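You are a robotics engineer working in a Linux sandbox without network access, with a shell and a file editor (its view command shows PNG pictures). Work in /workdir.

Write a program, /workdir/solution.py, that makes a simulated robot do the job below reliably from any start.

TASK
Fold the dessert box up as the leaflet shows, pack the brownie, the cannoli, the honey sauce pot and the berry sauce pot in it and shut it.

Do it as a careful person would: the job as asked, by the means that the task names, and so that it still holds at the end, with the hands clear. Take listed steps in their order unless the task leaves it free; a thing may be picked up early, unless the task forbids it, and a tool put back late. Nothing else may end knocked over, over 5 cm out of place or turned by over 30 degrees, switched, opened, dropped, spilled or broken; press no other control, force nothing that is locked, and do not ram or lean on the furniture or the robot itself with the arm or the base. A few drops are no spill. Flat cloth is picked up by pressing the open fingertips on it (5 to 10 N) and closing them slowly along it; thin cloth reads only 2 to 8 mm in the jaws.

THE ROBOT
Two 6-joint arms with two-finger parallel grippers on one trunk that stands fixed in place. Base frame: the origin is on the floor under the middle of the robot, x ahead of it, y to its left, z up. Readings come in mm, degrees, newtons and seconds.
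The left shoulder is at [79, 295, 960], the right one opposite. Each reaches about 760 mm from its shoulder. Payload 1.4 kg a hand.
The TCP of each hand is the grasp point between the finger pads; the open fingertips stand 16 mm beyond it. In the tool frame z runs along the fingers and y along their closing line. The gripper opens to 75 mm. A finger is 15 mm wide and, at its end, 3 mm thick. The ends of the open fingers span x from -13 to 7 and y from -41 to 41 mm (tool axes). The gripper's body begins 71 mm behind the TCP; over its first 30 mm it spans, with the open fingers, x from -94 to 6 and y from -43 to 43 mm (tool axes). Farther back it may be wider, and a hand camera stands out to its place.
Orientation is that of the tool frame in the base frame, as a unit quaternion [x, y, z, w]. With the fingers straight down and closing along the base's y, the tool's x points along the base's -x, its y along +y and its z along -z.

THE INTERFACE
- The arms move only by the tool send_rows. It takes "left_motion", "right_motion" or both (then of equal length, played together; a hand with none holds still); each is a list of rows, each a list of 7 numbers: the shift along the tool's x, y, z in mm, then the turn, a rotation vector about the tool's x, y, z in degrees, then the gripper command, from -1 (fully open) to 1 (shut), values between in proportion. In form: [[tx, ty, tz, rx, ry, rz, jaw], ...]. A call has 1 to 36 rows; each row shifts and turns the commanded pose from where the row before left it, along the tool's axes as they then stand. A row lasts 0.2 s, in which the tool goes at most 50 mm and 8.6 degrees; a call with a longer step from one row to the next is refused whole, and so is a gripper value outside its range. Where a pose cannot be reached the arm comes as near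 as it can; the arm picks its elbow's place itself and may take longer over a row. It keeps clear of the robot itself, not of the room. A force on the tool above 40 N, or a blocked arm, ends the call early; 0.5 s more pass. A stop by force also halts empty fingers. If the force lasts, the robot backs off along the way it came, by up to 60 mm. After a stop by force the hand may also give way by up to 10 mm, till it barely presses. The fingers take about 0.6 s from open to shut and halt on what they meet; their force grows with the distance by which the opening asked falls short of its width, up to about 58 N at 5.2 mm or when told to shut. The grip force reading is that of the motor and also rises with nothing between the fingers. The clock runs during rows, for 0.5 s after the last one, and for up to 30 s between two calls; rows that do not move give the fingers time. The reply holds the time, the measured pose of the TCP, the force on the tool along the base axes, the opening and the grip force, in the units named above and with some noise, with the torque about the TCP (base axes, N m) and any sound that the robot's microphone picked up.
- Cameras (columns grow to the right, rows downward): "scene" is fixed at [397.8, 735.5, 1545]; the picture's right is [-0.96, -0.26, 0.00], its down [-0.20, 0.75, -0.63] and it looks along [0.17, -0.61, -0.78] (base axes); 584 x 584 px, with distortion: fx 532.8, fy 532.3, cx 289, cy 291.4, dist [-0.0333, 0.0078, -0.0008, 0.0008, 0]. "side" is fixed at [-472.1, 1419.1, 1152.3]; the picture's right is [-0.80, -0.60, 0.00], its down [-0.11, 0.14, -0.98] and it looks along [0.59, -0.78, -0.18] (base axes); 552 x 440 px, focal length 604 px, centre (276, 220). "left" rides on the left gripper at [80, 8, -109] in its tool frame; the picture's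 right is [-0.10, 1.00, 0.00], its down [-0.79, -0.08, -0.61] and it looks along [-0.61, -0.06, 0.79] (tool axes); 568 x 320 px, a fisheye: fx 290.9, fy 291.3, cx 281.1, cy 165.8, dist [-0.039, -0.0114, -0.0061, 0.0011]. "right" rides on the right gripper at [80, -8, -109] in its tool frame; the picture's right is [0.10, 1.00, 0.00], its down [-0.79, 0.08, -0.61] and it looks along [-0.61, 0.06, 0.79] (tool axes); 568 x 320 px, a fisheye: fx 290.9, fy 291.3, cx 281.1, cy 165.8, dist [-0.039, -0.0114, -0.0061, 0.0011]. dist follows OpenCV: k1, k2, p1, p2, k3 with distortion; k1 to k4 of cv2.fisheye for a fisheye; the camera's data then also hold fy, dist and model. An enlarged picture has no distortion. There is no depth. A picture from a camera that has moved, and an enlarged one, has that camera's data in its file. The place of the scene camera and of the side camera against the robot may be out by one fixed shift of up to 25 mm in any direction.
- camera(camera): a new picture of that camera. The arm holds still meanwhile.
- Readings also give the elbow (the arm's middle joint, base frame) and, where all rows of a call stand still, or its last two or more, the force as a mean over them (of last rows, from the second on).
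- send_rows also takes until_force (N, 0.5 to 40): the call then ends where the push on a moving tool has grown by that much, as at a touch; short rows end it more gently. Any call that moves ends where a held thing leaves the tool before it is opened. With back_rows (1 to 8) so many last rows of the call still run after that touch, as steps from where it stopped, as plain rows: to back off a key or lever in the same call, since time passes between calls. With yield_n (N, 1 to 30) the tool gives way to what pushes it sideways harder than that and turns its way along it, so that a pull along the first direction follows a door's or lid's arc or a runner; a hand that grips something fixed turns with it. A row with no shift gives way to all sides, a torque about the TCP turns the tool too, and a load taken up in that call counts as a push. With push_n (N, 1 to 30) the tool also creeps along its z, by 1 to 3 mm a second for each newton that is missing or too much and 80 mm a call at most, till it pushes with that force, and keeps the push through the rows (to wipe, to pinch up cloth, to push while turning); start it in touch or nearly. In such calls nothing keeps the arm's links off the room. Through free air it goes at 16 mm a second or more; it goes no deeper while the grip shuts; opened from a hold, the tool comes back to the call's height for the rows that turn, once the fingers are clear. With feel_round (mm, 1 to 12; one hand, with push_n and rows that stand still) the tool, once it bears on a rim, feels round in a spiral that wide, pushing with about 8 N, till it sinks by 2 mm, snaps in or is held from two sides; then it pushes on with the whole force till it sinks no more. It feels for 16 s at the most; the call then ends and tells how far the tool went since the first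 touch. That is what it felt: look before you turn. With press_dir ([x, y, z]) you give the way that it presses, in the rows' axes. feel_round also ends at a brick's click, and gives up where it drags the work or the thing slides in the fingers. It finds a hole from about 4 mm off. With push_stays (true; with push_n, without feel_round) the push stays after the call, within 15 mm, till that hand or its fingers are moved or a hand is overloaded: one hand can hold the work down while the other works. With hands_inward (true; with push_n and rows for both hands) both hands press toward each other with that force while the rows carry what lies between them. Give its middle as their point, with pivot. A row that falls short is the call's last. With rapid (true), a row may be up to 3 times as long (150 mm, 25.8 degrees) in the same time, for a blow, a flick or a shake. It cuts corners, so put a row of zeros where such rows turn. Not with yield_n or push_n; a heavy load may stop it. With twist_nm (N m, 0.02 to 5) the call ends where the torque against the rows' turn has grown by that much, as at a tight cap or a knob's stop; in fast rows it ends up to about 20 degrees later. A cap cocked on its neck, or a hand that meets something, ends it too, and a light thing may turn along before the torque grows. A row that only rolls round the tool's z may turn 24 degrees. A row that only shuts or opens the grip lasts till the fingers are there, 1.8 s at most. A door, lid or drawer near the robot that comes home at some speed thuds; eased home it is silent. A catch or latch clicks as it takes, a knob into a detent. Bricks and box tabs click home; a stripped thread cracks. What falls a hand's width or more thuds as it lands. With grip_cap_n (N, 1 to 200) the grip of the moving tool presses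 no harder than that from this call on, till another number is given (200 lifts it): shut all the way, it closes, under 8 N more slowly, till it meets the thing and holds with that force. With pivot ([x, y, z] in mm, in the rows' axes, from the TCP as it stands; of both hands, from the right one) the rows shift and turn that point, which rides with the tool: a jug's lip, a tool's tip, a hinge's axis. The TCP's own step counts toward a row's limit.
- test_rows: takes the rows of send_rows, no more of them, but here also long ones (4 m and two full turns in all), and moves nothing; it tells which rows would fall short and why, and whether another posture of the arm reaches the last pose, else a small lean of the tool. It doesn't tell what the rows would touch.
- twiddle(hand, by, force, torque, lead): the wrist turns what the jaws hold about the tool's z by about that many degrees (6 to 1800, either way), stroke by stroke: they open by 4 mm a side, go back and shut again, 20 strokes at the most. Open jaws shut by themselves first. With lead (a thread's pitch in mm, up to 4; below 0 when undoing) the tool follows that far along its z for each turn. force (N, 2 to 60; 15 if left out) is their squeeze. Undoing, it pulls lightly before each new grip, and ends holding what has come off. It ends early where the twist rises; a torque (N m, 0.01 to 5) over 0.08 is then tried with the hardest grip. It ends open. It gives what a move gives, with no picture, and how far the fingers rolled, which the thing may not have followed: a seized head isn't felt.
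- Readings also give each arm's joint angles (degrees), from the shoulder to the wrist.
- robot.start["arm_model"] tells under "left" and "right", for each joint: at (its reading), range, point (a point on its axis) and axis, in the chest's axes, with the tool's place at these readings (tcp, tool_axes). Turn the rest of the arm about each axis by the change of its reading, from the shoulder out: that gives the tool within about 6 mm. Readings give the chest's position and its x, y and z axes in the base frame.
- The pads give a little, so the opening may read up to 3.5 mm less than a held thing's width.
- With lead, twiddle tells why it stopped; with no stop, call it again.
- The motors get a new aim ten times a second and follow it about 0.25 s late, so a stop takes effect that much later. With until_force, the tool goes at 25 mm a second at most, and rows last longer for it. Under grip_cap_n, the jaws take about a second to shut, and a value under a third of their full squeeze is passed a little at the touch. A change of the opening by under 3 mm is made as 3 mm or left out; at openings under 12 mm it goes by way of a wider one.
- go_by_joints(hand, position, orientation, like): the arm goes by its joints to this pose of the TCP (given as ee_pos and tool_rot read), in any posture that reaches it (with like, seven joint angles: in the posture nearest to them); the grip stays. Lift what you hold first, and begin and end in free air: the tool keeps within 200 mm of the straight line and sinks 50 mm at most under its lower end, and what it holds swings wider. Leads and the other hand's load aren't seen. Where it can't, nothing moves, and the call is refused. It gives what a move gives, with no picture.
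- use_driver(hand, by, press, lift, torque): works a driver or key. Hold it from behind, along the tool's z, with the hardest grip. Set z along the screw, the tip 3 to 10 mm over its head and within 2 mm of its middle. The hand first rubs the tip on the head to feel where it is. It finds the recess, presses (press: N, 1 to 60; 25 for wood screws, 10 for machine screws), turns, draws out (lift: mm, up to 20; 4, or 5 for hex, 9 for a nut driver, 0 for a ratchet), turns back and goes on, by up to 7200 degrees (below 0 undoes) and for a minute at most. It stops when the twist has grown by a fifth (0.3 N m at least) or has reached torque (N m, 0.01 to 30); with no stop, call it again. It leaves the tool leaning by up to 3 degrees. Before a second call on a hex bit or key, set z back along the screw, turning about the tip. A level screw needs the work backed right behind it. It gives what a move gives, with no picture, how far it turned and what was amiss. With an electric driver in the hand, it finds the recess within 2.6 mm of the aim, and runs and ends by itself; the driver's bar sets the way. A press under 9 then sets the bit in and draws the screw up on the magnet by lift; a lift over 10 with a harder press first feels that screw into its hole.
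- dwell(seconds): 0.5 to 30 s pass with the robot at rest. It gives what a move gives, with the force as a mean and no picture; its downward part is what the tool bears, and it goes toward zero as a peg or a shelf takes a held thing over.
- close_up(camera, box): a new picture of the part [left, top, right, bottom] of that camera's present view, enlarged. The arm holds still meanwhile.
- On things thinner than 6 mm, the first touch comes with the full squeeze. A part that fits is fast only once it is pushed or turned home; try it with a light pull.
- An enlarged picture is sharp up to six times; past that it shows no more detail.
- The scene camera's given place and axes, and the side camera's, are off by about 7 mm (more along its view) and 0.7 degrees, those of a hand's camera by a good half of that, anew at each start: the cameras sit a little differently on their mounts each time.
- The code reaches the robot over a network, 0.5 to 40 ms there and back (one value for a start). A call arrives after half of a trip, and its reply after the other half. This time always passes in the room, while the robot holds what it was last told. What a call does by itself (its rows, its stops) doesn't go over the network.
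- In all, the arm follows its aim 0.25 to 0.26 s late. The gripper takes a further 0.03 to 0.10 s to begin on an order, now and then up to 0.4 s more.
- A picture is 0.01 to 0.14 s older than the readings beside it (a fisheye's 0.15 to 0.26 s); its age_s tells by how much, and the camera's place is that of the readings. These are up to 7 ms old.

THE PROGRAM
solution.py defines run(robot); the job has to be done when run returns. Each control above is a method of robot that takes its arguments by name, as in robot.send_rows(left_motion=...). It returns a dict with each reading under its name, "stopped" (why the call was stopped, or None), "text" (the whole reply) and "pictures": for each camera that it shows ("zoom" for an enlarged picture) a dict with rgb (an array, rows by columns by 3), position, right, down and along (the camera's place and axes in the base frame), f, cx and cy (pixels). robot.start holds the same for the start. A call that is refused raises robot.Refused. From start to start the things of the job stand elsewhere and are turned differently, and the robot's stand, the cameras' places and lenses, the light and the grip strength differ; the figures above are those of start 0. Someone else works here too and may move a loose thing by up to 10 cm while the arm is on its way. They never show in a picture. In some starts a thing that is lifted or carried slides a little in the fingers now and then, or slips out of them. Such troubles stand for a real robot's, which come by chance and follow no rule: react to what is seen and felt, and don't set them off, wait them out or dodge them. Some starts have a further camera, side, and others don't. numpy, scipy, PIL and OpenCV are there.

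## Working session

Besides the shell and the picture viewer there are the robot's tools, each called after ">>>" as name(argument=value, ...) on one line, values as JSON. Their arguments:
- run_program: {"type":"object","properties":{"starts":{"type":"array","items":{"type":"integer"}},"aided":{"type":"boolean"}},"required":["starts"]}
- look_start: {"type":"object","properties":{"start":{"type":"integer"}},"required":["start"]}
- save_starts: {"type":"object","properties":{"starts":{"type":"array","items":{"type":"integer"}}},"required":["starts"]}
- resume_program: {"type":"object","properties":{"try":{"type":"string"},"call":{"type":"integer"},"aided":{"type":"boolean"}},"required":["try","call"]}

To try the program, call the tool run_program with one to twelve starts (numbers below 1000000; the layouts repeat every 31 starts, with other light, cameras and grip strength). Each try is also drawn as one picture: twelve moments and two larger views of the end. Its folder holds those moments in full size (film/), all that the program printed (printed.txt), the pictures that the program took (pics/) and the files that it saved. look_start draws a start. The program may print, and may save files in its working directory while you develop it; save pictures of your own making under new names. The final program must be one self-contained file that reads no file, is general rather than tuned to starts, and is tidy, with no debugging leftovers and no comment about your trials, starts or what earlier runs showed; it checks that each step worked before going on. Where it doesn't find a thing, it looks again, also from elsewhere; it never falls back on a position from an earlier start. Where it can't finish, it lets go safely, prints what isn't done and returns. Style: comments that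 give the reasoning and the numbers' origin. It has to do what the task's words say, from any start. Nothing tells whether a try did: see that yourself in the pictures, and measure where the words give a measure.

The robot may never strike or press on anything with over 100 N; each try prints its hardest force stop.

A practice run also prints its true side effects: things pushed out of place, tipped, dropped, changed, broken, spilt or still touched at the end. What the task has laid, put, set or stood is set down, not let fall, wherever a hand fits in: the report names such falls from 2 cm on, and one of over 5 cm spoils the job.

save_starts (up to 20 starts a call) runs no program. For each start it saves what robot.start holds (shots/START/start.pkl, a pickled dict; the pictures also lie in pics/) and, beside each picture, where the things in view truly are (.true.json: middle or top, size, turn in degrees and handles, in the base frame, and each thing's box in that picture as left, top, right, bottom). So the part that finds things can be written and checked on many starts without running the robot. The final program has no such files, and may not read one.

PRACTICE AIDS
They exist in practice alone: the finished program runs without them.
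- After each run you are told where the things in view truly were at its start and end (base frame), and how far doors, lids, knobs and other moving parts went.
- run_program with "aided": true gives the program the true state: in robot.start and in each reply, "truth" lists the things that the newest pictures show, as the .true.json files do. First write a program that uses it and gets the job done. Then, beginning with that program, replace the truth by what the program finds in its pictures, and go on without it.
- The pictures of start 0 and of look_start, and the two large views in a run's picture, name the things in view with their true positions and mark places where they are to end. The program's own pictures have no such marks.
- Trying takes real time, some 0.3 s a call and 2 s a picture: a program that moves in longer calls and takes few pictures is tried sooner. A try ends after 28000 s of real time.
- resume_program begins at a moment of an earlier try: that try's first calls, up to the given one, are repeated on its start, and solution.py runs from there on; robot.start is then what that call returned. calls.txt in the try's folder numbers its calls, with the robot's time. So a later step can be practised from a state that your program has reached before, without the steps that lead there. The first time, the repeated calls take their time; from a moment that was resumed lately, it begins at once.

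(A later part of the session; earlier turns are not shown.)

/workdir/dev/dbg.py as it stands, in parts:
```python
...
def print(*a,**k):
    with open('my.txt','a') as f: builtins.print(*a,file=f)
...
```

```bash
cd /workdir && ls -la solution.py dev/c*.py dev/dbg.py && cat mk.sh && ./mk.sh && python3 -c "import py_compile; py_compile.compile('solution.py', doraise=True); print('ok')" && grep -n "STOP" solution.py && wc solution.py
```

```text
-rw-r--r-- 1 agent agent  22261 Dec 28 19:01 dev/c0_core.py
-rw-r--r-- 1 agent agent   5275 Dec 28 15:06 dev/c1_box.py
-rw-r--r-- 1 agent agent   8007 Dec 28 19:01 dev/c2_flat.py
-rw-r--r-- 1 agent agent  11999 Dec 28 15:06 dev/c2_gfit.py
-rw-r--r-- 1 agent agent  10378 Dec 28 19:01 dev/c3_plan.py
-rw-r--r-- 1 agent agent  16225 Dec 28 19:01 dev/c4_paths.py
-rw-r--r-- 1 agent agent   5894 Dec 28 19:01 dev/c4_wares.py
-rw-r--r-- 1 agent agent  10662 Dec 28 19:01 dev/c5_see.py
-rw-r--r-- 1 agent agent  34633 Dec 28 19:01 dev/c6_job.py
-rw-r--r-- 1 agent agent    613 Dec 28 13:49 dev/ckj.py
-rw-r--r-- 1 agent agent   1507 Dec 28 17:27 dev/cl.py
-rw-r--r-- 1 agent agent   9265 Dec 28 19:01 dev/dbg.py
-rw-r--r-- 1 agent agent 134599 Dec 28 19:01 solution.py
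#!/bin/bash
# mk.sh [extra files]: development build;  mk.sh final: the clean program
cd /workdir/dev
if [ "$1" = final ]; then cat c[0-9]_*.py > ../solution.py; else cat c[0-9]_*.py dbg.py "$@" > ../solution.py; fi
python3 -m py_compile ../solution.py
ok
2372:    TRUTH=True; DATA=True; STOP=None
2450:            if job.STOP==name: return
2453:    except (Failed,robot.Refused) as why: print('STOPPED',why); job.finish()
  2456  17590 134599 solution.py
```

```bash
cd /workdir && cat dev/c6_job.py
```

```text
# ---------------------------------------------------------------- the job

# Where the arms reach the box best (x, y, yaw), from scanning their joints' room over the table.
# The search for a place begins there.
FOR_BACK = 385, 146, 50
FOR_FLAP = {'right': (420, 215, -4), 'left': (410, 90, 10)}
FOR_ROLL = {'right': (410, 130, 5), 'left': (410, 90, 10)}
FOR_PACKING = 415, 70, 15
FOR_SHUTTING = 435, 110, -20


class Job(Looker):

    def __init__(self, robot):
        super().__init__(robot)
        self.packed, self.way_back = set(), []
        self.tries = {}     # of each step: the options and places tried so far
        self.snagged = 0    # how often a side flap has caught on a wing of the lid

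    # ------------------------------------------------------------ trying, and trying again

    def attempt(self, action, creases):
        """Do something, then look at the creases that it may have changed."""
        self.options, self.places = self.tries.setdefault(repr(action), ([], []))
        try:
            action()
            if self.grip and self.grip.arm.width < 1:
                raise Failed('the box has slipped out of the hand')
        except Failed as why:
            print('trying again:', why)
            self.free_hands()
        if self.table:
            self.sense(creases)
            self.places.append(self.box.place)

    def until(self, done, action, *creases, tries=6):
        for count in range(tries + 1):
            if done(count):
                return
            if count < tries:
                self.attempt(action, creases)
        raise Failed('it did not take in %d tries' % tries)

    def folds(self, crease, least):
        """The pictures give an angle to a few degrees, so each further try earns some benefit of doubt."""
        return lambda count: self.box.angles[crease] >= least - 2 * max(count - 1, 0)

    def expect(self, angles):
        self.box = self.box.folded(angles)

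    def free_hands(self):
        """Put back what is being carried, and draw back each hand that does not hold the box."""
        if self.grip and self.grip.arm.width < 1:
            self.grip = None
        for arm in self.arms if self.table else []:
            try:
                if len(arm.load):
                    self.travel(arm, self.way_back[0])
                    self.move({arm: self.way_back[1:]}, 60)
                near = resting(arm).to_box(self.box) < 20 or arm.pose()[0][2] < TABLE + 60
                if near and not (self.grip and self.grip.arm is arm):
                    self.let_go(arm, min(75, arm.width + 20) if arm.width > 1 else 0)
            except Failed as why:
                print('drawing back:', why)
            arm.load = arm.load[:0]

    def best(self, plan):
        if plan.score < -25:
            raise Failed('no posture keeps clear')
        self.options += map(repr, plan.option if isinstance(plan.option, list) else [plan.option])
        return plan.option

    def beside(self, arm):
        return resting(self.other(arm))

    # ------------------------------------------------------------ holding and sliding the box

    def take(self, grip):
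        arm, (above, around, shut) = grip.arm, grip.approach(self.box)
        self.options.append(repr(grip))
        self.park(self.other(arm))
        self.approach(arm, above)
        self.move({arm: [around]}, 120)
        self.settle(arm, 4)
        self.move({arm: [shut]}, 60, wait=3, grip_cap_n=200)
        if not (1 < arm.width < 7 if grip.wall == 'front' else 6 < arm.width < 15):
            raise Failed('the pinch on the %s wall is %.0f mm wide' % (grip.wall, arm.width))
        self.grip = grip
        self.move({arm: [grip.pose(self.box, min(90, self.box.angles['front'] + 24), 3), grip.pose(self.box, 90, 4)]}, 100)
        self.expect({'front': 90})

    def release(self):
        """Let go of the box. A front wall that will spring back is first eased part of the way."""
        grip, self.grip, loose = self.grip, None, not self.locked
        if grip:
            def path(angle):
                return [grip.pose(self.box, angle, 3), drawn_back(grip.pose(self.box, angle), 50)]
            eased = loose and grip.height > 10 and self.choose(grip.arm, [(0, 65), (6, 78), (12, 90)], path).option
            self.move({grip.arm: path(eased)[:1] if eased else [grip.pose(self.box)]}, 100)
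            self.let_go(grip.arm, 50 if loose else 38)
            self.expect({'front': 50 if loose else 90})
            self.sense(['front'] if loose else [])

    def carry(self, way):
        grip = self.grip
        self.park(self.other(grip.arm))
        if grip.arm.lost:
            self.regain(grip.arm)
        self.move({grip.arm: [grip.pose(box, 90, 1) for box in way]}, 100, wait=1, grip_cap_n=200)
        self.box = way[-1].folded({'front': 90})

    def plan_fetch(self, options, way):
        """The best of these grips of one hand for sliding the box along a way."""
        def path(grip):
            return ((grip.approach(self.box) if grip is not self.grip else []) + [grip.pose(box) for box in way[::2]]
                    + [drawn_back(grip.pose(way[-1]), 50)])
        arm, from_lid = options[0][1].arm, partial(self.box.distance, names=UPPER)
        return self.choose(arm, [(price + max(crowding(arm, step, from_lid) for step in grip.approach(self.box)), grip)
                                 for price, grip in options], path)

    def bring(self, place):
        """Slide the box to a place with whichever hand can, and let go. A wrist turns only so far,
        so a long way may take several grips."""
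        for _ in range(4):
            if np.abs(place - self.box.place).max() < 1:
                break
            whole = self.route(place)

            def best_leg(choices):
                plans = [(self.plan_fetch(options, way), way) for way in (whole, whole[:7], whole[:5], whole[:3]) for options in choices]
                return max(plans, key=lambda pair: min(pair[0].score, 5) + pair[0].score / 10 + 3 * len(pair[1]))
            plan, way = best_leg([[(0, self.grip)]]) if self.grip else (None, None)
            if not plan or plan.score < -20:
                self.release()
                plan, way = best_leg([grips(arm, 'front') for arm in self.arms])
                self.take(self.best(plan))
            self.carry(way)
            self.release()
            if way is whole:
                break
        self.release()

    def arrange(self, liked, work, holder=None, wall='front', angle=90):
        """Get the box to a place where `work(box, beside)` finds a good plan. There it is pressed
        on the table by the holder's pinch, or left to stand."""
        kept = self.grip if self.grip and (self.grip.arm, self.grip.wall) == (holder, wall) else None

        def rate(box):
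            def held(grip):
                return [grip.pose(box, 90, 20)] + ([] if kept else [grip.approach(box)[1], grip.pose(box, lift=55)])
            if kept:
                hold = self.choose(holder, [(0, kept)], held)
                return min(hold.score, work(box, hold.sweep).score) if hold.score > -30 else hold.score, kept
            plan = work(box, None)
            if not holder or plan.score < -30:
                return plan.score, None
            hold = self.choose(holder, grips(holder, wall), held, plan.sweep, [box], UPPER)
            return min(plan.score, hold.score), hold.option
        place, grip = self.site(np.array(liked), rate)
        if not holder:
            return self.bring(place)
        if not kept:
            self.release()
            if self.plan_fetch([(0, grip)], self.route(place)).score < 0:
                self.bring(place)
            self.take(grip)
        far = np.abs(place - self.box.place).max() > 1
        if far:
            self.carry(self.route(place))
        if far or not kept or abs(self.box.angles['front'] - angle) > 5 or not holder.force.any():
            self.move({holder: [grip.pose(self.box, angle, 19)]}, 60, wait=1)
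            self.expect({'front': angle})
            self.sense()

    # ------------------------------------------------------------ front wall and back wall

    def plan_stroke(self, arm, box, out, thumbs, top):
        options = [(i + abs(along) / 5, (np.array(thumb), (side, along)))
                   for i, thumb in enumerate(thumbs) for side in (1, -1) for along in (0, -10, 10, -20, 20)]
        return self.choose(arm, options, lambda o: stroke_path(box, out, o[0], top, o[1]))

    def curl(self, arm, out, option, top, squeezes, closed):
        """Raise a panel that lies flat, stroke by stroke: squeeze its edge, roll the hand, open and
        roll back. The squeeze begins light, so that the card does not buckle or slide."""
        box, (thumb, posture) = self.box, option
        at = partial(stroke, box, out, posture)
        self.approach(arm, at(thumb + 45 * Z, DIP, 75))
        aim = thumb.copy()
        for height in (14, 4):
            self.move({arm: [at(aim + height * Z, DIP, 75)]}, 70)
            aim[:2] -= 0.8 * (box.tip(arm, -out) - thumb)[:2]
        self.move({arm: [at(aim, DIP, 75, 4), at(aim, DIP, 75, 21)]}, 40)
        thumb = np.array([*box.tip(arm, -out)[:2], CARD])
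        for count, squeeze in enumerate(squeezes):
            press = 21 if squeeze < 20 else 17      # with a hard squeeze's share, the robot would feel 40 N
            self.move({arm: [at(thumb, DIP, arm.width - 5, press, 0)]}, 60, wait=4, grip_cap_n=squeeze)
            if arm.width > closed:
                self.move({arm: [at(thumb, top, arm.width, press, 0)]}, 65, wait=2)
            if arm.width < 22 and count == 0 and box.angles['front' if out[0] < 0 else 'flap'] < 20:
                raise Failed('the finger has slipped off the edge of the card')
            if arm.width < closed or count + 1 == len(squeezes):
                return partial(at, thumb)
            # The opening thumb bumps down, so the hand eases off first.
            self.move({arm: [at(thumb, top, arm.width, 13, 0), at(thumb, top, arm.width, 13, 75),
                             at(thumb, DIP, min(75, arm.width + 12), 15, 75)]}, 85)

    def raise_front(self):
        """Curl the front wall up till the jaws pinch it; it stays at about 46 degrees."""
        thumbs = [(-60, y, CARD) for y in (55, 35, -40)]
        plans = {arm: self.plan_stroke(arm, self.box, -X, thumbs, 38) for arm in self.arms}
        arm = max(self.arms, key=lambda arm: plans[arm].score + 3 * arm.side)
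        thumb, (side, along) = option = self.best(plans[arm])
        self.curl(arm, -X, option, 38, (13, 14, 20, 20, 20, 24, 24), 10)
        if not 1 < arm.width < 10:
            raise Failed('the front wall has not come up')
        self.grip = Grip(arm, 'front', side, -along, thumb[1], 4)
        self.box = self.grip.locate(self.box).folded({'front': 90})
        self.move({arm: [self.grip.pose(self.box, 90, 6)]}, 60, wait=2, grip_cap_n=40)

    def plan_flap(self, box):
        return self.plan_stroke(self.left, box, X, [(246, 40, CARD), (246, 10, CARD)], 48)

    def plan_back(self, box):
        """Plans of the left hand for swinging and bending the back wall, and of the right for holding."""
        towards = azimuth(box([20, -190, 0]) - self.right.points[0]) - box.place[2]
        options = [(i + tilt / 20 + abs(aside) / 35, (point, towards + aside, tilt, roll))
                   for i, point in enumerate([(20, -190), (20, -215), (45, -205), (-15, -185)])
                   for tilt, aside in [*product((15, 28), (0, -35, 35)), (40, 0), (50, 0)] for roll in (0, -45, 45, -90, 90)]
        hold = partial(self.choose, self.right, options, partial(hold_path, box), panels=UPPER + ['back'],
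                       boxes=[box.folded({'back': a, 'flap': 65}) for a in range(80, 161, 16)])
        roughly = follow(self.right, hold_path(box, ((20, -200), towards, 35, 0)))
        beside = roughly and Sweep(self.right, roughly)
        leans = (0, -10, 10, -20, 20, -30)
        swing = self.choose(self.left, [(abs(a) / 10, (k, a)) for k in (1, -1) for a in leans],
                            lambda o: sum(swing_parts(box, o), [])[1::2], beside)
        over = self.choose(self.left, [(abs(a) / 10 + abs(t - 10) / 10, (k, a, t)) for k in (1, -1) for a in leans for t in (10, 0, 20)],
                           lambda o: ends(over_parts(box.folded({'back': 45}), o))[:-1], beside)
        work = together(swing, over)
        return work, hold(work.sweep) if work.score > -30 else work

    def arrange_for_back(self):
        def work(box, _):
            plans = [self.plan_flap(box)] if box.angles['flap'] < 50 else []
            if not plans or plans[0].score > -30:
                plans += self.plan_back(box)
            plan = min(plans, key=lambda plan: plan.score)
            return plan._replace(score=plan.score - max(372 - box.p[0], 0) / 1.5)      # a folded arm presses badly
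        self.arrange(FOR_BACK, work)

    def raise_flap(self):
        """The back wall has no free edge to take it by, so the tuck flap is creased now, as a handle."""
        self.arrange_for_back()
        arm = self.left
        at = self.curl(arm, X, self.best(self.plan_flap(self.box)), 48, (13, 13, 14, 14, 16, 18), 22)
        self.dwell(3)
        self.move({arm: [at(48, arm.width, 21, 60), at(20, 60, 12), at(10, 60)]}, 100)
        p, R = arm.true(arm.goal)[:2]
        self.move({arm: [(p + 85 * Z, R, 70)]}, 150)
        self.expect({'flap': 66})

    def raise_back(self):
        """The right hand holds the blank down by its side flap; the left bends the back wall to 160."""
        self.arrange_for_back()
        left, right, box = *self.arms, self.box
        work, hold = self.plan_back(box)
        (swing, over), (above, press) = self.best(work), hold_path(box, self.best(hold))
        self.approach(right, above)
        self.move({right: [(press[0] + 14 * Z, press[1], 0)]}, 120)
        p = press[0] - 0.8 * (right.pose()[0] - press[0]) * [1, 1, 0]      # make up for what the soft joints missed
        self.move({right: [(p, press[1], 0), (p, *press[1:])]}, 50)
        if box.angles['back'] < 30:
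            above, around, pinch, up, down = swing_parts(box, swing)
            self.travel(left, above[0])
            self.move({left: around}, 100)
            self.move({left: pinch}, 60, wait=3, grip_cap_n=200)
            if not 1 < left.width < 7:
                raise Failed('the pinch has missed the tuck flap')
            self.move({left: up}, 150)
            self.dwell(3)
            self.move({left: down}, 170)
            self.let_go(left, 60, 75)
            self.expect({'back': 44, 'flap': 62})
            self.sense(['back', 'flap'])
        parts = over_parts(self.box, over)
        self.travel(left, parts[0][0])
        self.move({left: parts[1] + parts[2]}, 150)
        self.push(left, parts[3:9], 120, 19)
        self.dwell(6)       # sets it at about 88; beyond 90, its ears and the lid's wings get in the way
        self.move({left: parts[9]}, 150)
< truncated lines 292-373 >
...ts two tabs click home at about 25 N."""
        self.arrange(FOR_ROLL[arm.name], partial(self.plan_roll, arm), *self.holder(arm), 90 if self.locked else 94)
        box, name, self.clicks = self.box, arm.name, 0
        parts = roll_parts(box, arm, self.best(self.plan_roll(arm, box, self.beside(arm))))
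        self.travel(arm, parts[0][0])
        self.move({arm: parts[1]}, 120, grip_cap_n=200)
        self.push(arm, parts[2:4], 120, 12)
        self.move({arm: parts[4]}, 50, persist=True)
        for _ in range(4):      # the tabs scrape over the floor; lifting a little between squeezes frees them
            self.move({arm: parts[5]}, 60, wait=3, persist=True)
            if arm.width < 11.5:
                break
        else:
            raise Failed('the inner wall has jammed')
        p, R = arm.pose()
        on = partial(palm, box, arm, arm.side * box.local(p + R @ [6, 0, -45])[1])
        try:
            # The tabs are over their slots only while the jaws are shut, but then the pads' friction
            # takes up much of the push. So the jaws open a little and shut again under the load.
            self.move({arm: [on(4, -3, 0), on(26, -4, 0)]}, 45, wait=3, grip_cap_n=8)
            for force, squeeze in ((27, 8), (29, 12), (31, 8), (31, 18)):
                if self.clicks < 2:
                    self.move({arm: [on(force, -4, 14)]}, 45, wait=2, grip_cap_n=squeeze)
                if self.clicks < 2:
                    self.move({arm: [on(force, -4, 0)]}, 45, wait=6)
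            p, R = on(0, 0, 34)[:2]
            self.move({arm: [on(0, 0, 34, 5), (p - 85 * R[:, 2] + 15 * Z, R, 34)]}, 150)
        finally:
            if self.clicks >= 2:
                self.locked.add(name)
                self.expect({name + ' ' + part: 90 for part in ('outer', 'top', 'inner', 'front ear', 'back ear')})
                self.expect({'front': 90, 'back': 89})

    def fold_side(self, arm):
        """An ear that stands out by more than 15 degrees wedges the side flap down."""
        name = arm.name
        outer, ears = name + ' outer', {wall: '%s %s ear' % (name, wall) for wall in ('back', 'front')}

        def lifted():
            angles = self.box.angles
            return angles[outer] > 28 and angles[outer] + angles[name + ' top'] + angles[name + ' inner'] > 75
        if self.box.angles['lid'] > (3 if self.locked else 8):      # its wing would catch the side flap
            self.attempt(partial(self.lean_lid, arm), ['lid'] if self.locked else ['back', 'lid'])
        for _ in range(14):
            out = [wall for wall, ear in ears.items() if self.box.angles[ear] < 75]
            if lifted():
                self.attempt(partial(self.roll_side, arm), [outer])
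            elif out:
                self.attempt(partial(self.fold_ear, arm, out[0]), [ears[out[0]]])
            else:
                self.attempt(partial(self.lift_side, arm), [outer])
                if not lifted():
                    self.sense(list(ears.values()))
            if name in self.locked:
                return
        raise Failed('the %s wall has not locked' % name)

    # ------------------------------------------------------------ packing

    def plan_lean(self, arm, box, beside):
        options = [(abs(towards - 55) / 10 + abs(tilt - 65) / 10, (-arm.side * towards, tilt, roll))
                   for towards in (55, 45, 65) for tilt in (65, 55, 75) for roll in (0, 30, -30)]
        return self.choose(arm, options, lambda o: ends(lean_parts(box, arm, not self.locked, o)), beside,
                           [box.folded({'lid': -32})], [arm.name + ' top', arm.name + ' wing', 'flap'])

    def lean_lid(self, arm):
        self.arrange(FOR_FLAP[arm.name], partial(self.plan_lean, arm), *self.holder(arm))
        parts = lean_parts(self.box, arm, not self.locked, self.best(self.plan_lean(arm, self.box, self.beside(arm))))
        self.travel(arm, parts[0][0])
        self.move({arm: parts[1]}, 120)
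        self.push(arm, parts[2:5], 80, 8)
        self.dwell(5)
        self.move({arm: parts[5]}, 120)
        self.expect({'lid': -14} if self.locked else {'back': 78, 'lid': 0})

    def make_room(self):
        """The tuck flap hangs over the box, in the way of the wrist; so the lid is leant back for packing."""
        for _ in range(2):
            if self.box.angles['lid'] > -9:
                self.attempt(partial(self.lean_lid, self.left), ['lid'])

    def plan_packing(self, box, _):
        plans = []
        for name in WARES.keys() - self.packed:
            plans += [self.choose(self.right, [(0, 15)], lambda tilt: pack_path(box, name, tilt, WARES[name].width + 10), None, [box], UPPER),
                      self.plan_pick(name, *self.wares[name], box)]
        return min(plans, key=lambda plan: plan.score)

    def plan_pick(self, name, foot, yaw, box):
        """Tilted much as the thing will be set down. The cannoli's long side and a side of the
        brownie lie along `heading`."""
        arm, away = self.right, azimuth(foot - self.right.points[0])
        if name == 'cannoli':
            options = [(abs(lean + 16) / 5 + abs(tilt - 12) / 10, (heading, tilt, lean))
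                       for heading in (yaw, yaw + 180) for lean in (-8, -16, -24, -30) for tilt in (0, 12, 24)]
        elif name == 'brownie':
            options = [(abs(tilt - 32) / 4, (yaw + 90 * k, tilt, 0)) for k in range(4) for tilt in (24, 32, 40)]
        else:
            options = [(abs(tilt - 17) / 4 + abs(aside) / 30, (away + aside, tilt, 0))
                       for aside in (0, -30, 30, -60, 60, -90, 90) for tilt in (7, 17, 27, 35)]
        others = [ware_balls(other, *self.wares[other]) for other in WARES.keys() - self.packed - {name}]
        for balls in others:
            options = [(price + crowding(arm, clasp(foot, *o, WARES[name].gap), lambda p: (cdist(p, balls[:, :3]) - balls[:, 3]).min(1)), o)
                       for price, o in options]
        return self.choose(arm, options, lambda o: [clasp(foot + up * Z, *o, 70) for up in (75, 0)], None, [box], things=False)

    def pick(self, name):
        """Take a thing up, having seen it twice on the way down; returns the hand's tilt."""
        arm, ware, gap = self.right, WARES[name], WARES[name].gap
        option, planned = self.best(self.plan_pick(name, *self.wares[name], self.box)), self.wares[name][1]

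        def at(up, gap):
            foot, heading = self.wares[name]
            return clasp(foot + up * Z, option[0] + (heading - planned + 45) % 90 - 45, *option[1:], gap)
        self.park(self.left)
        self.travel(arm, drawn_back(at(0, gap), 85))
        for back in (85, 45):
            self.move({arm: [drawn_back(at(0, gap), back)]}, 100, wait=1)
            if not self.spot(name, self.look(arm), self.wares[name][0], 22):
                raise Failed('the %s is not where it was' % name)
        self.move({arm: [at(24, gap)]}, 100)
        self.settle(arm)
        self.move({arm: [at(4, gap)]}, 60)
        self.settle(arm)
        self.move({arm: [at(0, gap)]}, 30)
        self.move({arm: [at(0, 0)]}, wait=9, grip_cap_n=ware.squeeze)
        if not ware.width - 9 < arm.width < ware.width + 9:
            raise Failed('the jaws are %.0f mm wide on the %s' % (arm.width, name))
        arm.load = ware_balls(name, -17 * Z, 0)
        self.way_back = [at(80, 0), at(0, 0)]
        self.move({arm: self.way_back[:1]}, 100)
        return option[1]

    def pack(self, name):
        """Before the first thing, and after a try that failed, the things are sought anew."""
        arm, ware = self.right, WARES[name]
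        if self.places or not self.packed:
            self.release()
            self.find(WARES.keys() - self.packed)
            self.arrange(FOR_PACKING, self.plan_packing)
        try:
            tilt = self.pick(name)
            width, (above, *way, low, down) = arm.width, pack_path(self.box, name, tilt, 0)
            self.travel(arm, above)
            self.settle(arm)
            if arm.width < ware.width - 9:
                raise Failed('the %s has slipped out' % name)
        except Failed as why:
            if len(arm.load) and ('left the tool' in str(why) or arm.width < ware.width - 9):
                arm.load = arm.load[:0]
                if (np.abs(self.box.tip(arm)[:2]) < (45, 75)).all():
                    print('the %s has slipped out over the box' % name)
                    self.packed.add(name)
            raise
        self.packed.add(name)       # from here on, it can only come down in the box
        try:
            for path, speed in ((way, 80), ([low], 50)):
                self.move({arm: path}, speed)
                self.settle(arm)
            self.move({arm: [down, (down[0] - 2 * Z, *down[1:])]}, 25, wait=1)
        except Failed as why:
            print('setting the %s down: %s' % (name, why))
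        arm.load, (p, R) = arm.load[:0], arm.true(arm.goal)[:2]
        self.move({arm: [(p + up * Z, R, width + 11) for up in (0.5, 1, 1.5, 2)]}, 25, wait=1)
        higher = [step for step in [(down[0] + 25 * Z, down[1]), *way] if step[0][2] > p[2] + 10]
        self.move({arm: [(p, R, width + 11) for p, R, *_ in higher + [above]]}, 90)

    # ------------------------------------------------------------ the lid

    def plan_wing(self, arm, box, beside):
        options = [(abs(tilt - 70) / 8 + abs(aside) / 8, (tilt, aside)) for tilt in (70, 62, 78) for aside in (15, 0, -15)]
        return self.choose(arm, options, lambda o: ends(wing_parts(box, arm, o)), beside, [box], ['flap'])

    def fold_wing(self, arm):
        self.arrange(FOR_ROLL['left'] if arm is self.left else FOR_SHUTTING, partial(self.plan_wing, arm), *self.holder(arm))
        parts = wing_parts(self.box, arm, self.best(self.plan_wing(arm, self.box, self.beside(arm))))
        self.travel(arm, parts[0][0])
        self.move({arm: parts[1]}, 120)
        self.settle(arm, 3)
        self.push(arm, parts[2:6], 100, 10)
        self.move({arm: parts[6]}, 80, wait=3, grip_cap_n=200)
        self.move({arm: parts[7]}, 60)
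        self.dwell(6)
        self.move({arm: parts[8]}, 120)
        self.expect({arm.name + ' wing': 102, 'lid': 0})

    def plan_lower(self, box):
        return self.choose(self.left, [(abs(a + 30) / 10, a) for a in (-15, -30, -45)], lambda a: ends(lower_parts(box, a)))

    def plan_shut(self, box):
        """Plans of the left hand for the flap, and of the right for backing the box."""
        work = self.choose(self.left, [(abs(a + 20) / 10, (k, a)) for k in (1, -1) for a in (-15, -30)], lambda o: ends(shut_parts(box, o)))
        if work.score < -30:
            return work, work
        options = [(abs(towards - 105) / 15 + abs(tilt - 45) / 15 + abs(roll + 45) / 45, (towards, tilt, roll))
                   for towards in (90, 75, 105) for tilt in (30, 45, 60) for roll in (0, 45, -45)]
        return work, self.choose(self.right, options, lambda o: [back_stop(box, o, 25, up=38), back_stop(box, o, 15), back_stop(box, o, 0, 5)],
                                 Sweep(self.left, work.sweep.steps[1:10]), [box], ['lid', 'right wing', 'right outer'])

    def arrange_for_lid(self):
        def work(box, _):
            plans = [self.plan_lower(box)] if box.angles['lid'] < 28 else []
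            return min(plans + list(self.plan_shut(box.folded({'lid': max(38, box.angles['lid'])}))), key=lambda plan: plan.score)
        self.arrange(FOR_SHUTTING, work)

    def lower_lid(self):
        self.arrange_for_lid()
        arm = self.left
        above, over, down, away = lower_parts(self.box, self.best(self.plan_lower(self.box)))
        self.park(self.right)
        self.approach(arm, above[0])
        self.move({arm: over}, 100)
        self.settle(arm, 3)
        self.move({arm: down}, 60)
        self.dwell(4)
        self.move({arm: away}, 80)
        self.expect({'lid': 38, 'flap': 68})

    def shut_lid(self):
        left, right, box = *self.arms, self.box
        work, stop = self.plan_shut(box)
        parts, behind = shut_parts(box, self.best(work)), partial(back_stop, box, self.best(stop))
        self.approach(right, behind(25, up=38))
        self.move({right: [behind(15)]}, 100)
        self.settle(right, 3)
        self.move({right: [behind(4)]}, 50)
        self.travel(left, parts[0][0])
        self.move({left: parts[1]}, 100)
        self.settle(left)
        onward, extra = box.R @ rot(-Y, 62) @ X, np.zeros(6)
        for part, force in zip(parts[2:9], (0.5, 2.5, 5, 5, 5, 5, 5)):
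            self.move({left: [(*step[:3], step[3] + extra) for step in part], right: [behind(0, force)]}, 50, wait=1)
            extra[:3] += 0.6 * onward * (left.missing() @ onward)
        self.move({left: parts[9], right: [behind(), behind(12)]}, 50)
        self.move({left: parts[10]}, 50)
        self.dwell(5)
        self.move({left: parts[11]}, 80)
        self.move({right: [behind(25, up=38)]}, 100)
        self.expect({'lid': 90, 'flap': 90, 'left wing': 92, 'right wing': 92})

    # ------------------------------------------------------------ all of it

    def steps(self):
        """What is to be done, in order: each as its name and a function."""
        step = partial(partial, self.until)
        yield 'finding the blank', step(lambda _: self.table, self.look_round)
        yield 'the front wall', step(self.folds('front', 38), self.raise_front, 'front')
        yield 'the tuck flap', step(self.folds('flap', 52), self.raise_flap, 'flap')
        yield 'the back wall', step(self.folds('back', 88), self.raise_back, 'back', 'left back ear', 'right back ear')
        for arm in self.arms[::-1]:
            yield 'the %s wall' % arm.name, partial(self.fold_side, arm)
        yield 'leaning the lid back', self.make_room
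        for name in WARES:
            yield 'packing the ' + name, step(lambda _, name=name: name in self.packed, partial(self.pack, name))
        for arm in self.arms:
            yield 'the %s wing' % arm.name, step(self.folds(arm.name + ' wing', 94), partial(self.fold_wing, arm), arm.name + ' wing')
        yield 'lowering the lid', step(self.folds('lid', 28), self.lower_lid, 'lid')
        yield 'shutting the lid', step(self.folds('lid', 85), self.shut_lid, 'lid', 'flap')

    def finish(self):
        """Let go of everything and take the hands away."""
        for action in (self.release, self.free_hands, partial(self.park, self.left), partial(self.park, self.right)):
            try:
                action()
            except (Failed, self.robot.Refused) as why:
                print('taking the hands away:', why)


def run(robot):
    job = Job(robot)
    steps = list(job.steps())
    for i, (name, step) in enumerate(steps):
        try:
            step()
        except (Failed, robot.Refused) as why:
            print('Stopped (%s). Not done: %s.' % (why, ', '.join(name for name, _ in steps[i:])))
            break
    else:
        print('The box is folded, packed and shut.')
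    job.finish()
```

```bash
cd /workdir && cat dev/dbg.py
```

```text
# ================================================================ development harness
import pickle, os, time, glob, sys, traceback
np.set_printoptions(precision=1, suppress=True, linewidth=200)
SH={'front wall':'F','back wall':'B','right front ear':'rfe','left front ear':'lfe','right back ear':'rbe','left back ear':'lbe','right outer wall':'rO','left outer wall':'lO','right wall top':'rT','left wall top':'lT','right inner wall':'rI','left inner wall':'lI','lid':'lid','tuck flap':'tuck','right lid wing':'rw','left lid wing':'lw'}
LONG={'F':'front','B':'back','lid':'lid','tuck':'flap'}
for n in ('left','right'): LONG.update({n[0]+k:n+' '+v for k,v in dict(fe='front ear',be='back ear',O='outer',T='top',I='inner',w='wing').items()})
SHORT={v:k for k,v in LONG.items()}
import builtins
def print(*a,**k):
    with open('my.txt','a') as f: builtins.print(*a,file=f)
def startno(): return int(re.findall(r'start(\d+)',os.getcwd())[-1])
def pack_view(v):
    d={k:x for k,x in v.__dict__.items() if k not in('smooth','arm','rgb') and not k.startswith('_')}; d['png']=cv2.imencode('.png',v.rgb)[1]
    if hasattr(v,'arm'): d['name']=v.arm.name
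    return d
class Proxy:
    def __init__(s,robot): s.r=robot; s.n=0; s.start=robot.start; s.Refused=robot.Refused; s.things={}; s.angles={}; s.when={}; s.log=[]; s.t=robot.start.get('time_s',0); s.job=None; s.take(robot.start)
    def take(s,r):
        for t in r.get('truth',[]):
            s.things[t['name']]=t
            if 'now' in t and t['name'][12:] in SH: k=LONG[SH[t['name'][12:]]]; s.angles[k]=t['now']; s.when[k]=s.n
    def __getattr__(s,k):
        f=getattr(s.r,k)
        def g(**kw):
            s.n+=1; r=f(**kw); s.take(r); s.t=r.get('time_s',s.t)
            if 'left_ee_pos' in r and s.job:
                fr=sys._getframe(1); names=[]
                while fr: names.append((fr.f_code.co_name,fr.f_lineno)); fr=fr.f_back
                where=[n for n in names if n[0] not in('send','move','swing','push','dwell','settle')][:2]; b=s.things.get('dessert box',{})
                s.log.append(dict(n=s.n,t=s.t,where=where,angles=dict(s.angles),box=(*b.get('centre',()),b.get('yaw',0)+90,b.get('tilt')),believed=s.job.box and s.job.box.place,T=s.job.T,
                    wares={k:(*s.things[k]['centre'],s.things[k]['yaw'],s.things[k].get('tilt')) for k in WARES if k in s.things},
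                    r={k:v for k,v in r.items() if k not in('pictures','truth','text')},arms={a.name:(a.goal,a.force,a.gap,a.errors) for a in s.job.arms}))
                extra=[x for x in r['text'].split('\n') if x and not x.startswith(('left_','right_','chest','time_s','left joints','right joints','stops so far','truth'))]
                if extra: print('  !!',s.n,where[0][0],*[e[:110] for e in extra])
            return r
        return g
class Lab(Job):
    TRUTH=True; DATA=True; STOP=None
    def __init__(s,robot):
        s.no=startno(); px=Proxy(robot); s.index=0; s.T=np.zeros(3); s.count=0; s.aided='truth' in robot.start
        if px.t>0.01:
            fs=[f for f in sorted(glob.glob('/workdir/dev/ck/%d_*.pkl'%s.no),key=os.path.getmtime) if abs(float(f.split('_')[-1][:-4])-px.t)<0.3]
            ck=pickle.load(open(fs[-1],'rb')); cur=px.start; px.start=ck.pop('start'); Job.__init__(s,px); s.reply=cur; px.n=ck.pop('n'); px.angles={**ck.pop('true_angles'),**px.angles}
            for a in s.arms: a.__dict__.update(ck.pop(a.name)); a.read(cur)
            s.box=Box(*ck.pop('box')); s.table=Table.__new__(Table); s.table.__dict__.update(ck.pop('table')); g=ck.pop('grip')
            if g: s.grip=Grip.__new__(Grip); s.grip.__dict__.update(g); s.grip.arm=getattr(s,g['arm'])
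            s.__dict__.update(ck)
        else: Job.__init__(s,px)
        px.job=s
    def state(s):
        ck={k:v for k,v in s.__dict__.items() if k not in('robot','left','right','arms','reply','fixed','box','table','grip','aided','no') and not k.startswith('_')}
        ck.update(n=s.robot.n,true_angles=s.robot.angles,box=(s.box.place,s.box.angles),table=s.table and s.table.__dict__,grip=s.grip and {**s.grip.__dict__,'arm':s.grip.arm.name},**{a.name:dict(a.__dict__) for a in s.arms})
        return ck
    def mark(s):
        s.dwell(0.5); os.makedirs('/workdir/dev/ck',exist_ok=True)
        pickle.dump({**s.state(),'start':s.robot.start},open('/workdir/dev/ck/%d_%d_%.1f.pkl'%(s.no,s.index,s.robot.t),'wb')); pickle.dump(s.robot.log,open('log.pkl','wb'))
        return 'call %d t%.0f'%(s.robot.n,s.robot.t)
    def ours(s,xy,yaw): return (*(rot(Z,s.T[2])@(np.array([*xy[:2],TABLE])-MIDDLE)+MIDDLE)[:2]+s.T[:2],yaw+s.T[2])
    def true_box(s):
        b=s.robot.things['dessert box']; return Box(s.ours(b['centre'],b['yaw']+90),{**s.box.angles,**{k:v for k,v in s.robot.angles.items() if s.robot.when.get(k,-9)>=s._n0}})
    def true_ware(s,name):
        t=s.robot.things[name]; x,y,yaw=s.ours(t['centre'],t['yaw']); return np.array([x,y,t['foot_top_z'][0]]),yaw
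    def record(s,kind,views,**more):
        if not s.DATA: return
        st=s.state(); st.pop('table'); s.count+=1
        pickle.dump(dict(kind=kind,views=[pack_view(v) for v in views],state=st,things=dict(s.robot.things),age={k:s.robot.n-v for k,v in s.robot.when.items()},**more),open('see%03d.pkl'%s.count,'wb'))
    def look_round(s):
        t=time.process_time(); Job.look_round(s)
        if s.aided:
            b=s.robot.things['dessert box']; s.T=np.array([0,0,s.box.place[2]-b['yaw']-90.]); s.T[:2]=s.box.place[:2]-s.ours(b['centre'],0)[:2]
        print('found',s.box.place,'T',s.T,'edge',s.table.edge,list(s.mounts),'cpu %.0f'%(time.process_time()-t))
        cv2.imwrite('table.png',np.uint8(np.clip(s.table.field*2+100,0,255))[::-1,::-1])
    def survey(s,arm,postures,views):
        Job.survey(s,arm,postures,views)
        if len(views)>3: s.record('survey',views)
    def evidence(s,view): s._views.append(view); return Job.evidence(s,view)
    def sense(s,moved=(),stay=False):
        s._n0=s.robot.n; prior=s.box; s._views=[]; t=time.process_time(); fits=[]; g=globals(); real=g['fit_box']
        def spy(*a): out=real(*a); fits.append((a,out)); return out
        g['fit_box']=spy
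        try: Job.sense(s,moved,stay)
        finally: g['fit_box']=real
        (ev,_,_,loose,*wide),(_,leads)=fits[-1]; box=s.box; true=s.true_box() if s.aided else box; who=sys._getframe(1).f_code.co_name; fresh=lambda k:s.robot.when.get(k,-9)>=s.robot.n-len(s.mounts)
        s.box=prior; s.record('sense',[e.view for e in ev],creases=list(moved),loose=loose,true=(true.place,true.angles),got=(box.place,box.angles)); s.box=box
        def bend(b,k): return b.angles[k]+(b.angles[k.replace('inner','top')] if 'inner' in k else 0)
        show=[k for k in PANELS if k!='floor' and 'top' not in k and (k.replace('inner','outer') in moved or abs(bend(box,k)-bend(prior,k))>9 or fresh(k) and abs(bend(true,k)-bend(box,k))>9)]
        err=box.place-true.place; off=box.place-prior.place
        if who!='approach' or show or np.abs(err).max()>4 or np.abs(off).max()>6:
            print(' ',s.count,who,'(%d,%d,%d)'%tuple(box.place),'off(%d,%d,%d)'%tuple(off.round()),'ERR(%d,%d,%d)'%tuple(err.round()) if np.abs(err*[1,1,2]).max()>4 else '',
              *['%s=%.0f%s'%(SHORT[k],bend(box,k),'[%.0f%s]'%(bend(true,k),'?'*(not fresh(k))) if abs(bend(true,k)-bend(box,k))>6 else '') for k in show],
              'h%d'%(len(ev)-len(s.mounts))*(len(ev)>len(s.mounts)),'WIDE'*len(wide),'lead%.0f'%min(leads.values())*bool(min(leads.values())<5),*([s.mark()] if who=='attempt' else []))
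    def spot(s,name,view,middle,reach):
        res=[]; g=globals(); real=g['find_ware']
        def spy(*a): out=real(*a); res.append(out); return out
        g['find_ware']=spy
        try: ok=Job.spot(s,name,view,middle,reach)
        finally: g['find_ware']=real
        sc,foot,yaw=res[-1]; true=s.true_ware(name) if s.aided and name in s.robot.things else (foot,yaw); m=90 if name=='brownie' else 180
        if getattr(s,'_last',None) is not view: s._last=view; s.record('find',[view],name=name,true={k:s.true_ware(k) for k in WARES if s.aided and k in s.robot.things})
        print('   spot',s.count,name[:5],view.name,'%.2f'%sc,'' if ok else 'NO',foot is not None and (foot-true[0]).round(),'' if 'pot' in name or foot is None else round((yaw-true[1]+m/2)%m-m/2))
        return ok
    def site(s,liked,rate):
        sc={}
        def r(b): v=rate(b); sc[tuple(b.place)]=v[0]; return v
        out=Job.site(s,liked,r)
        if np.abs(out[0]-s.box.place).max()>1: print('  site (%d,%d,%d) %.0f/%.0f n%d'%(*out[0],sc[tuple(out[0])],s.table.room_for(s.box.at(out[0])),len(sc)))
        return out
    def best(s,plan):
        if plan.score<0: print('  [%s %.0f]'%(sys._getframe(1).f_code.co_name,plan.score))
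        return Job.best(s,plan)
def run(robot):
    job=LAB(robot); steps=list(job.steps())
    try:
        for job.index in range(job.index,len(steps)):
            name,step=steps[job.index]
            if job.STOP==name: return
            print('#',name,flush=True); step()
        print('DONE'); job.finish()
    except (Failed,robot.Refused) as why: print('STOPPED',why); job.finish()
    except Exception: print(traceback.format_exc()[-900:])
    finally: pickle.dump(job.robot.log,open('log.pkl','wb'))
LAB=Lab
```

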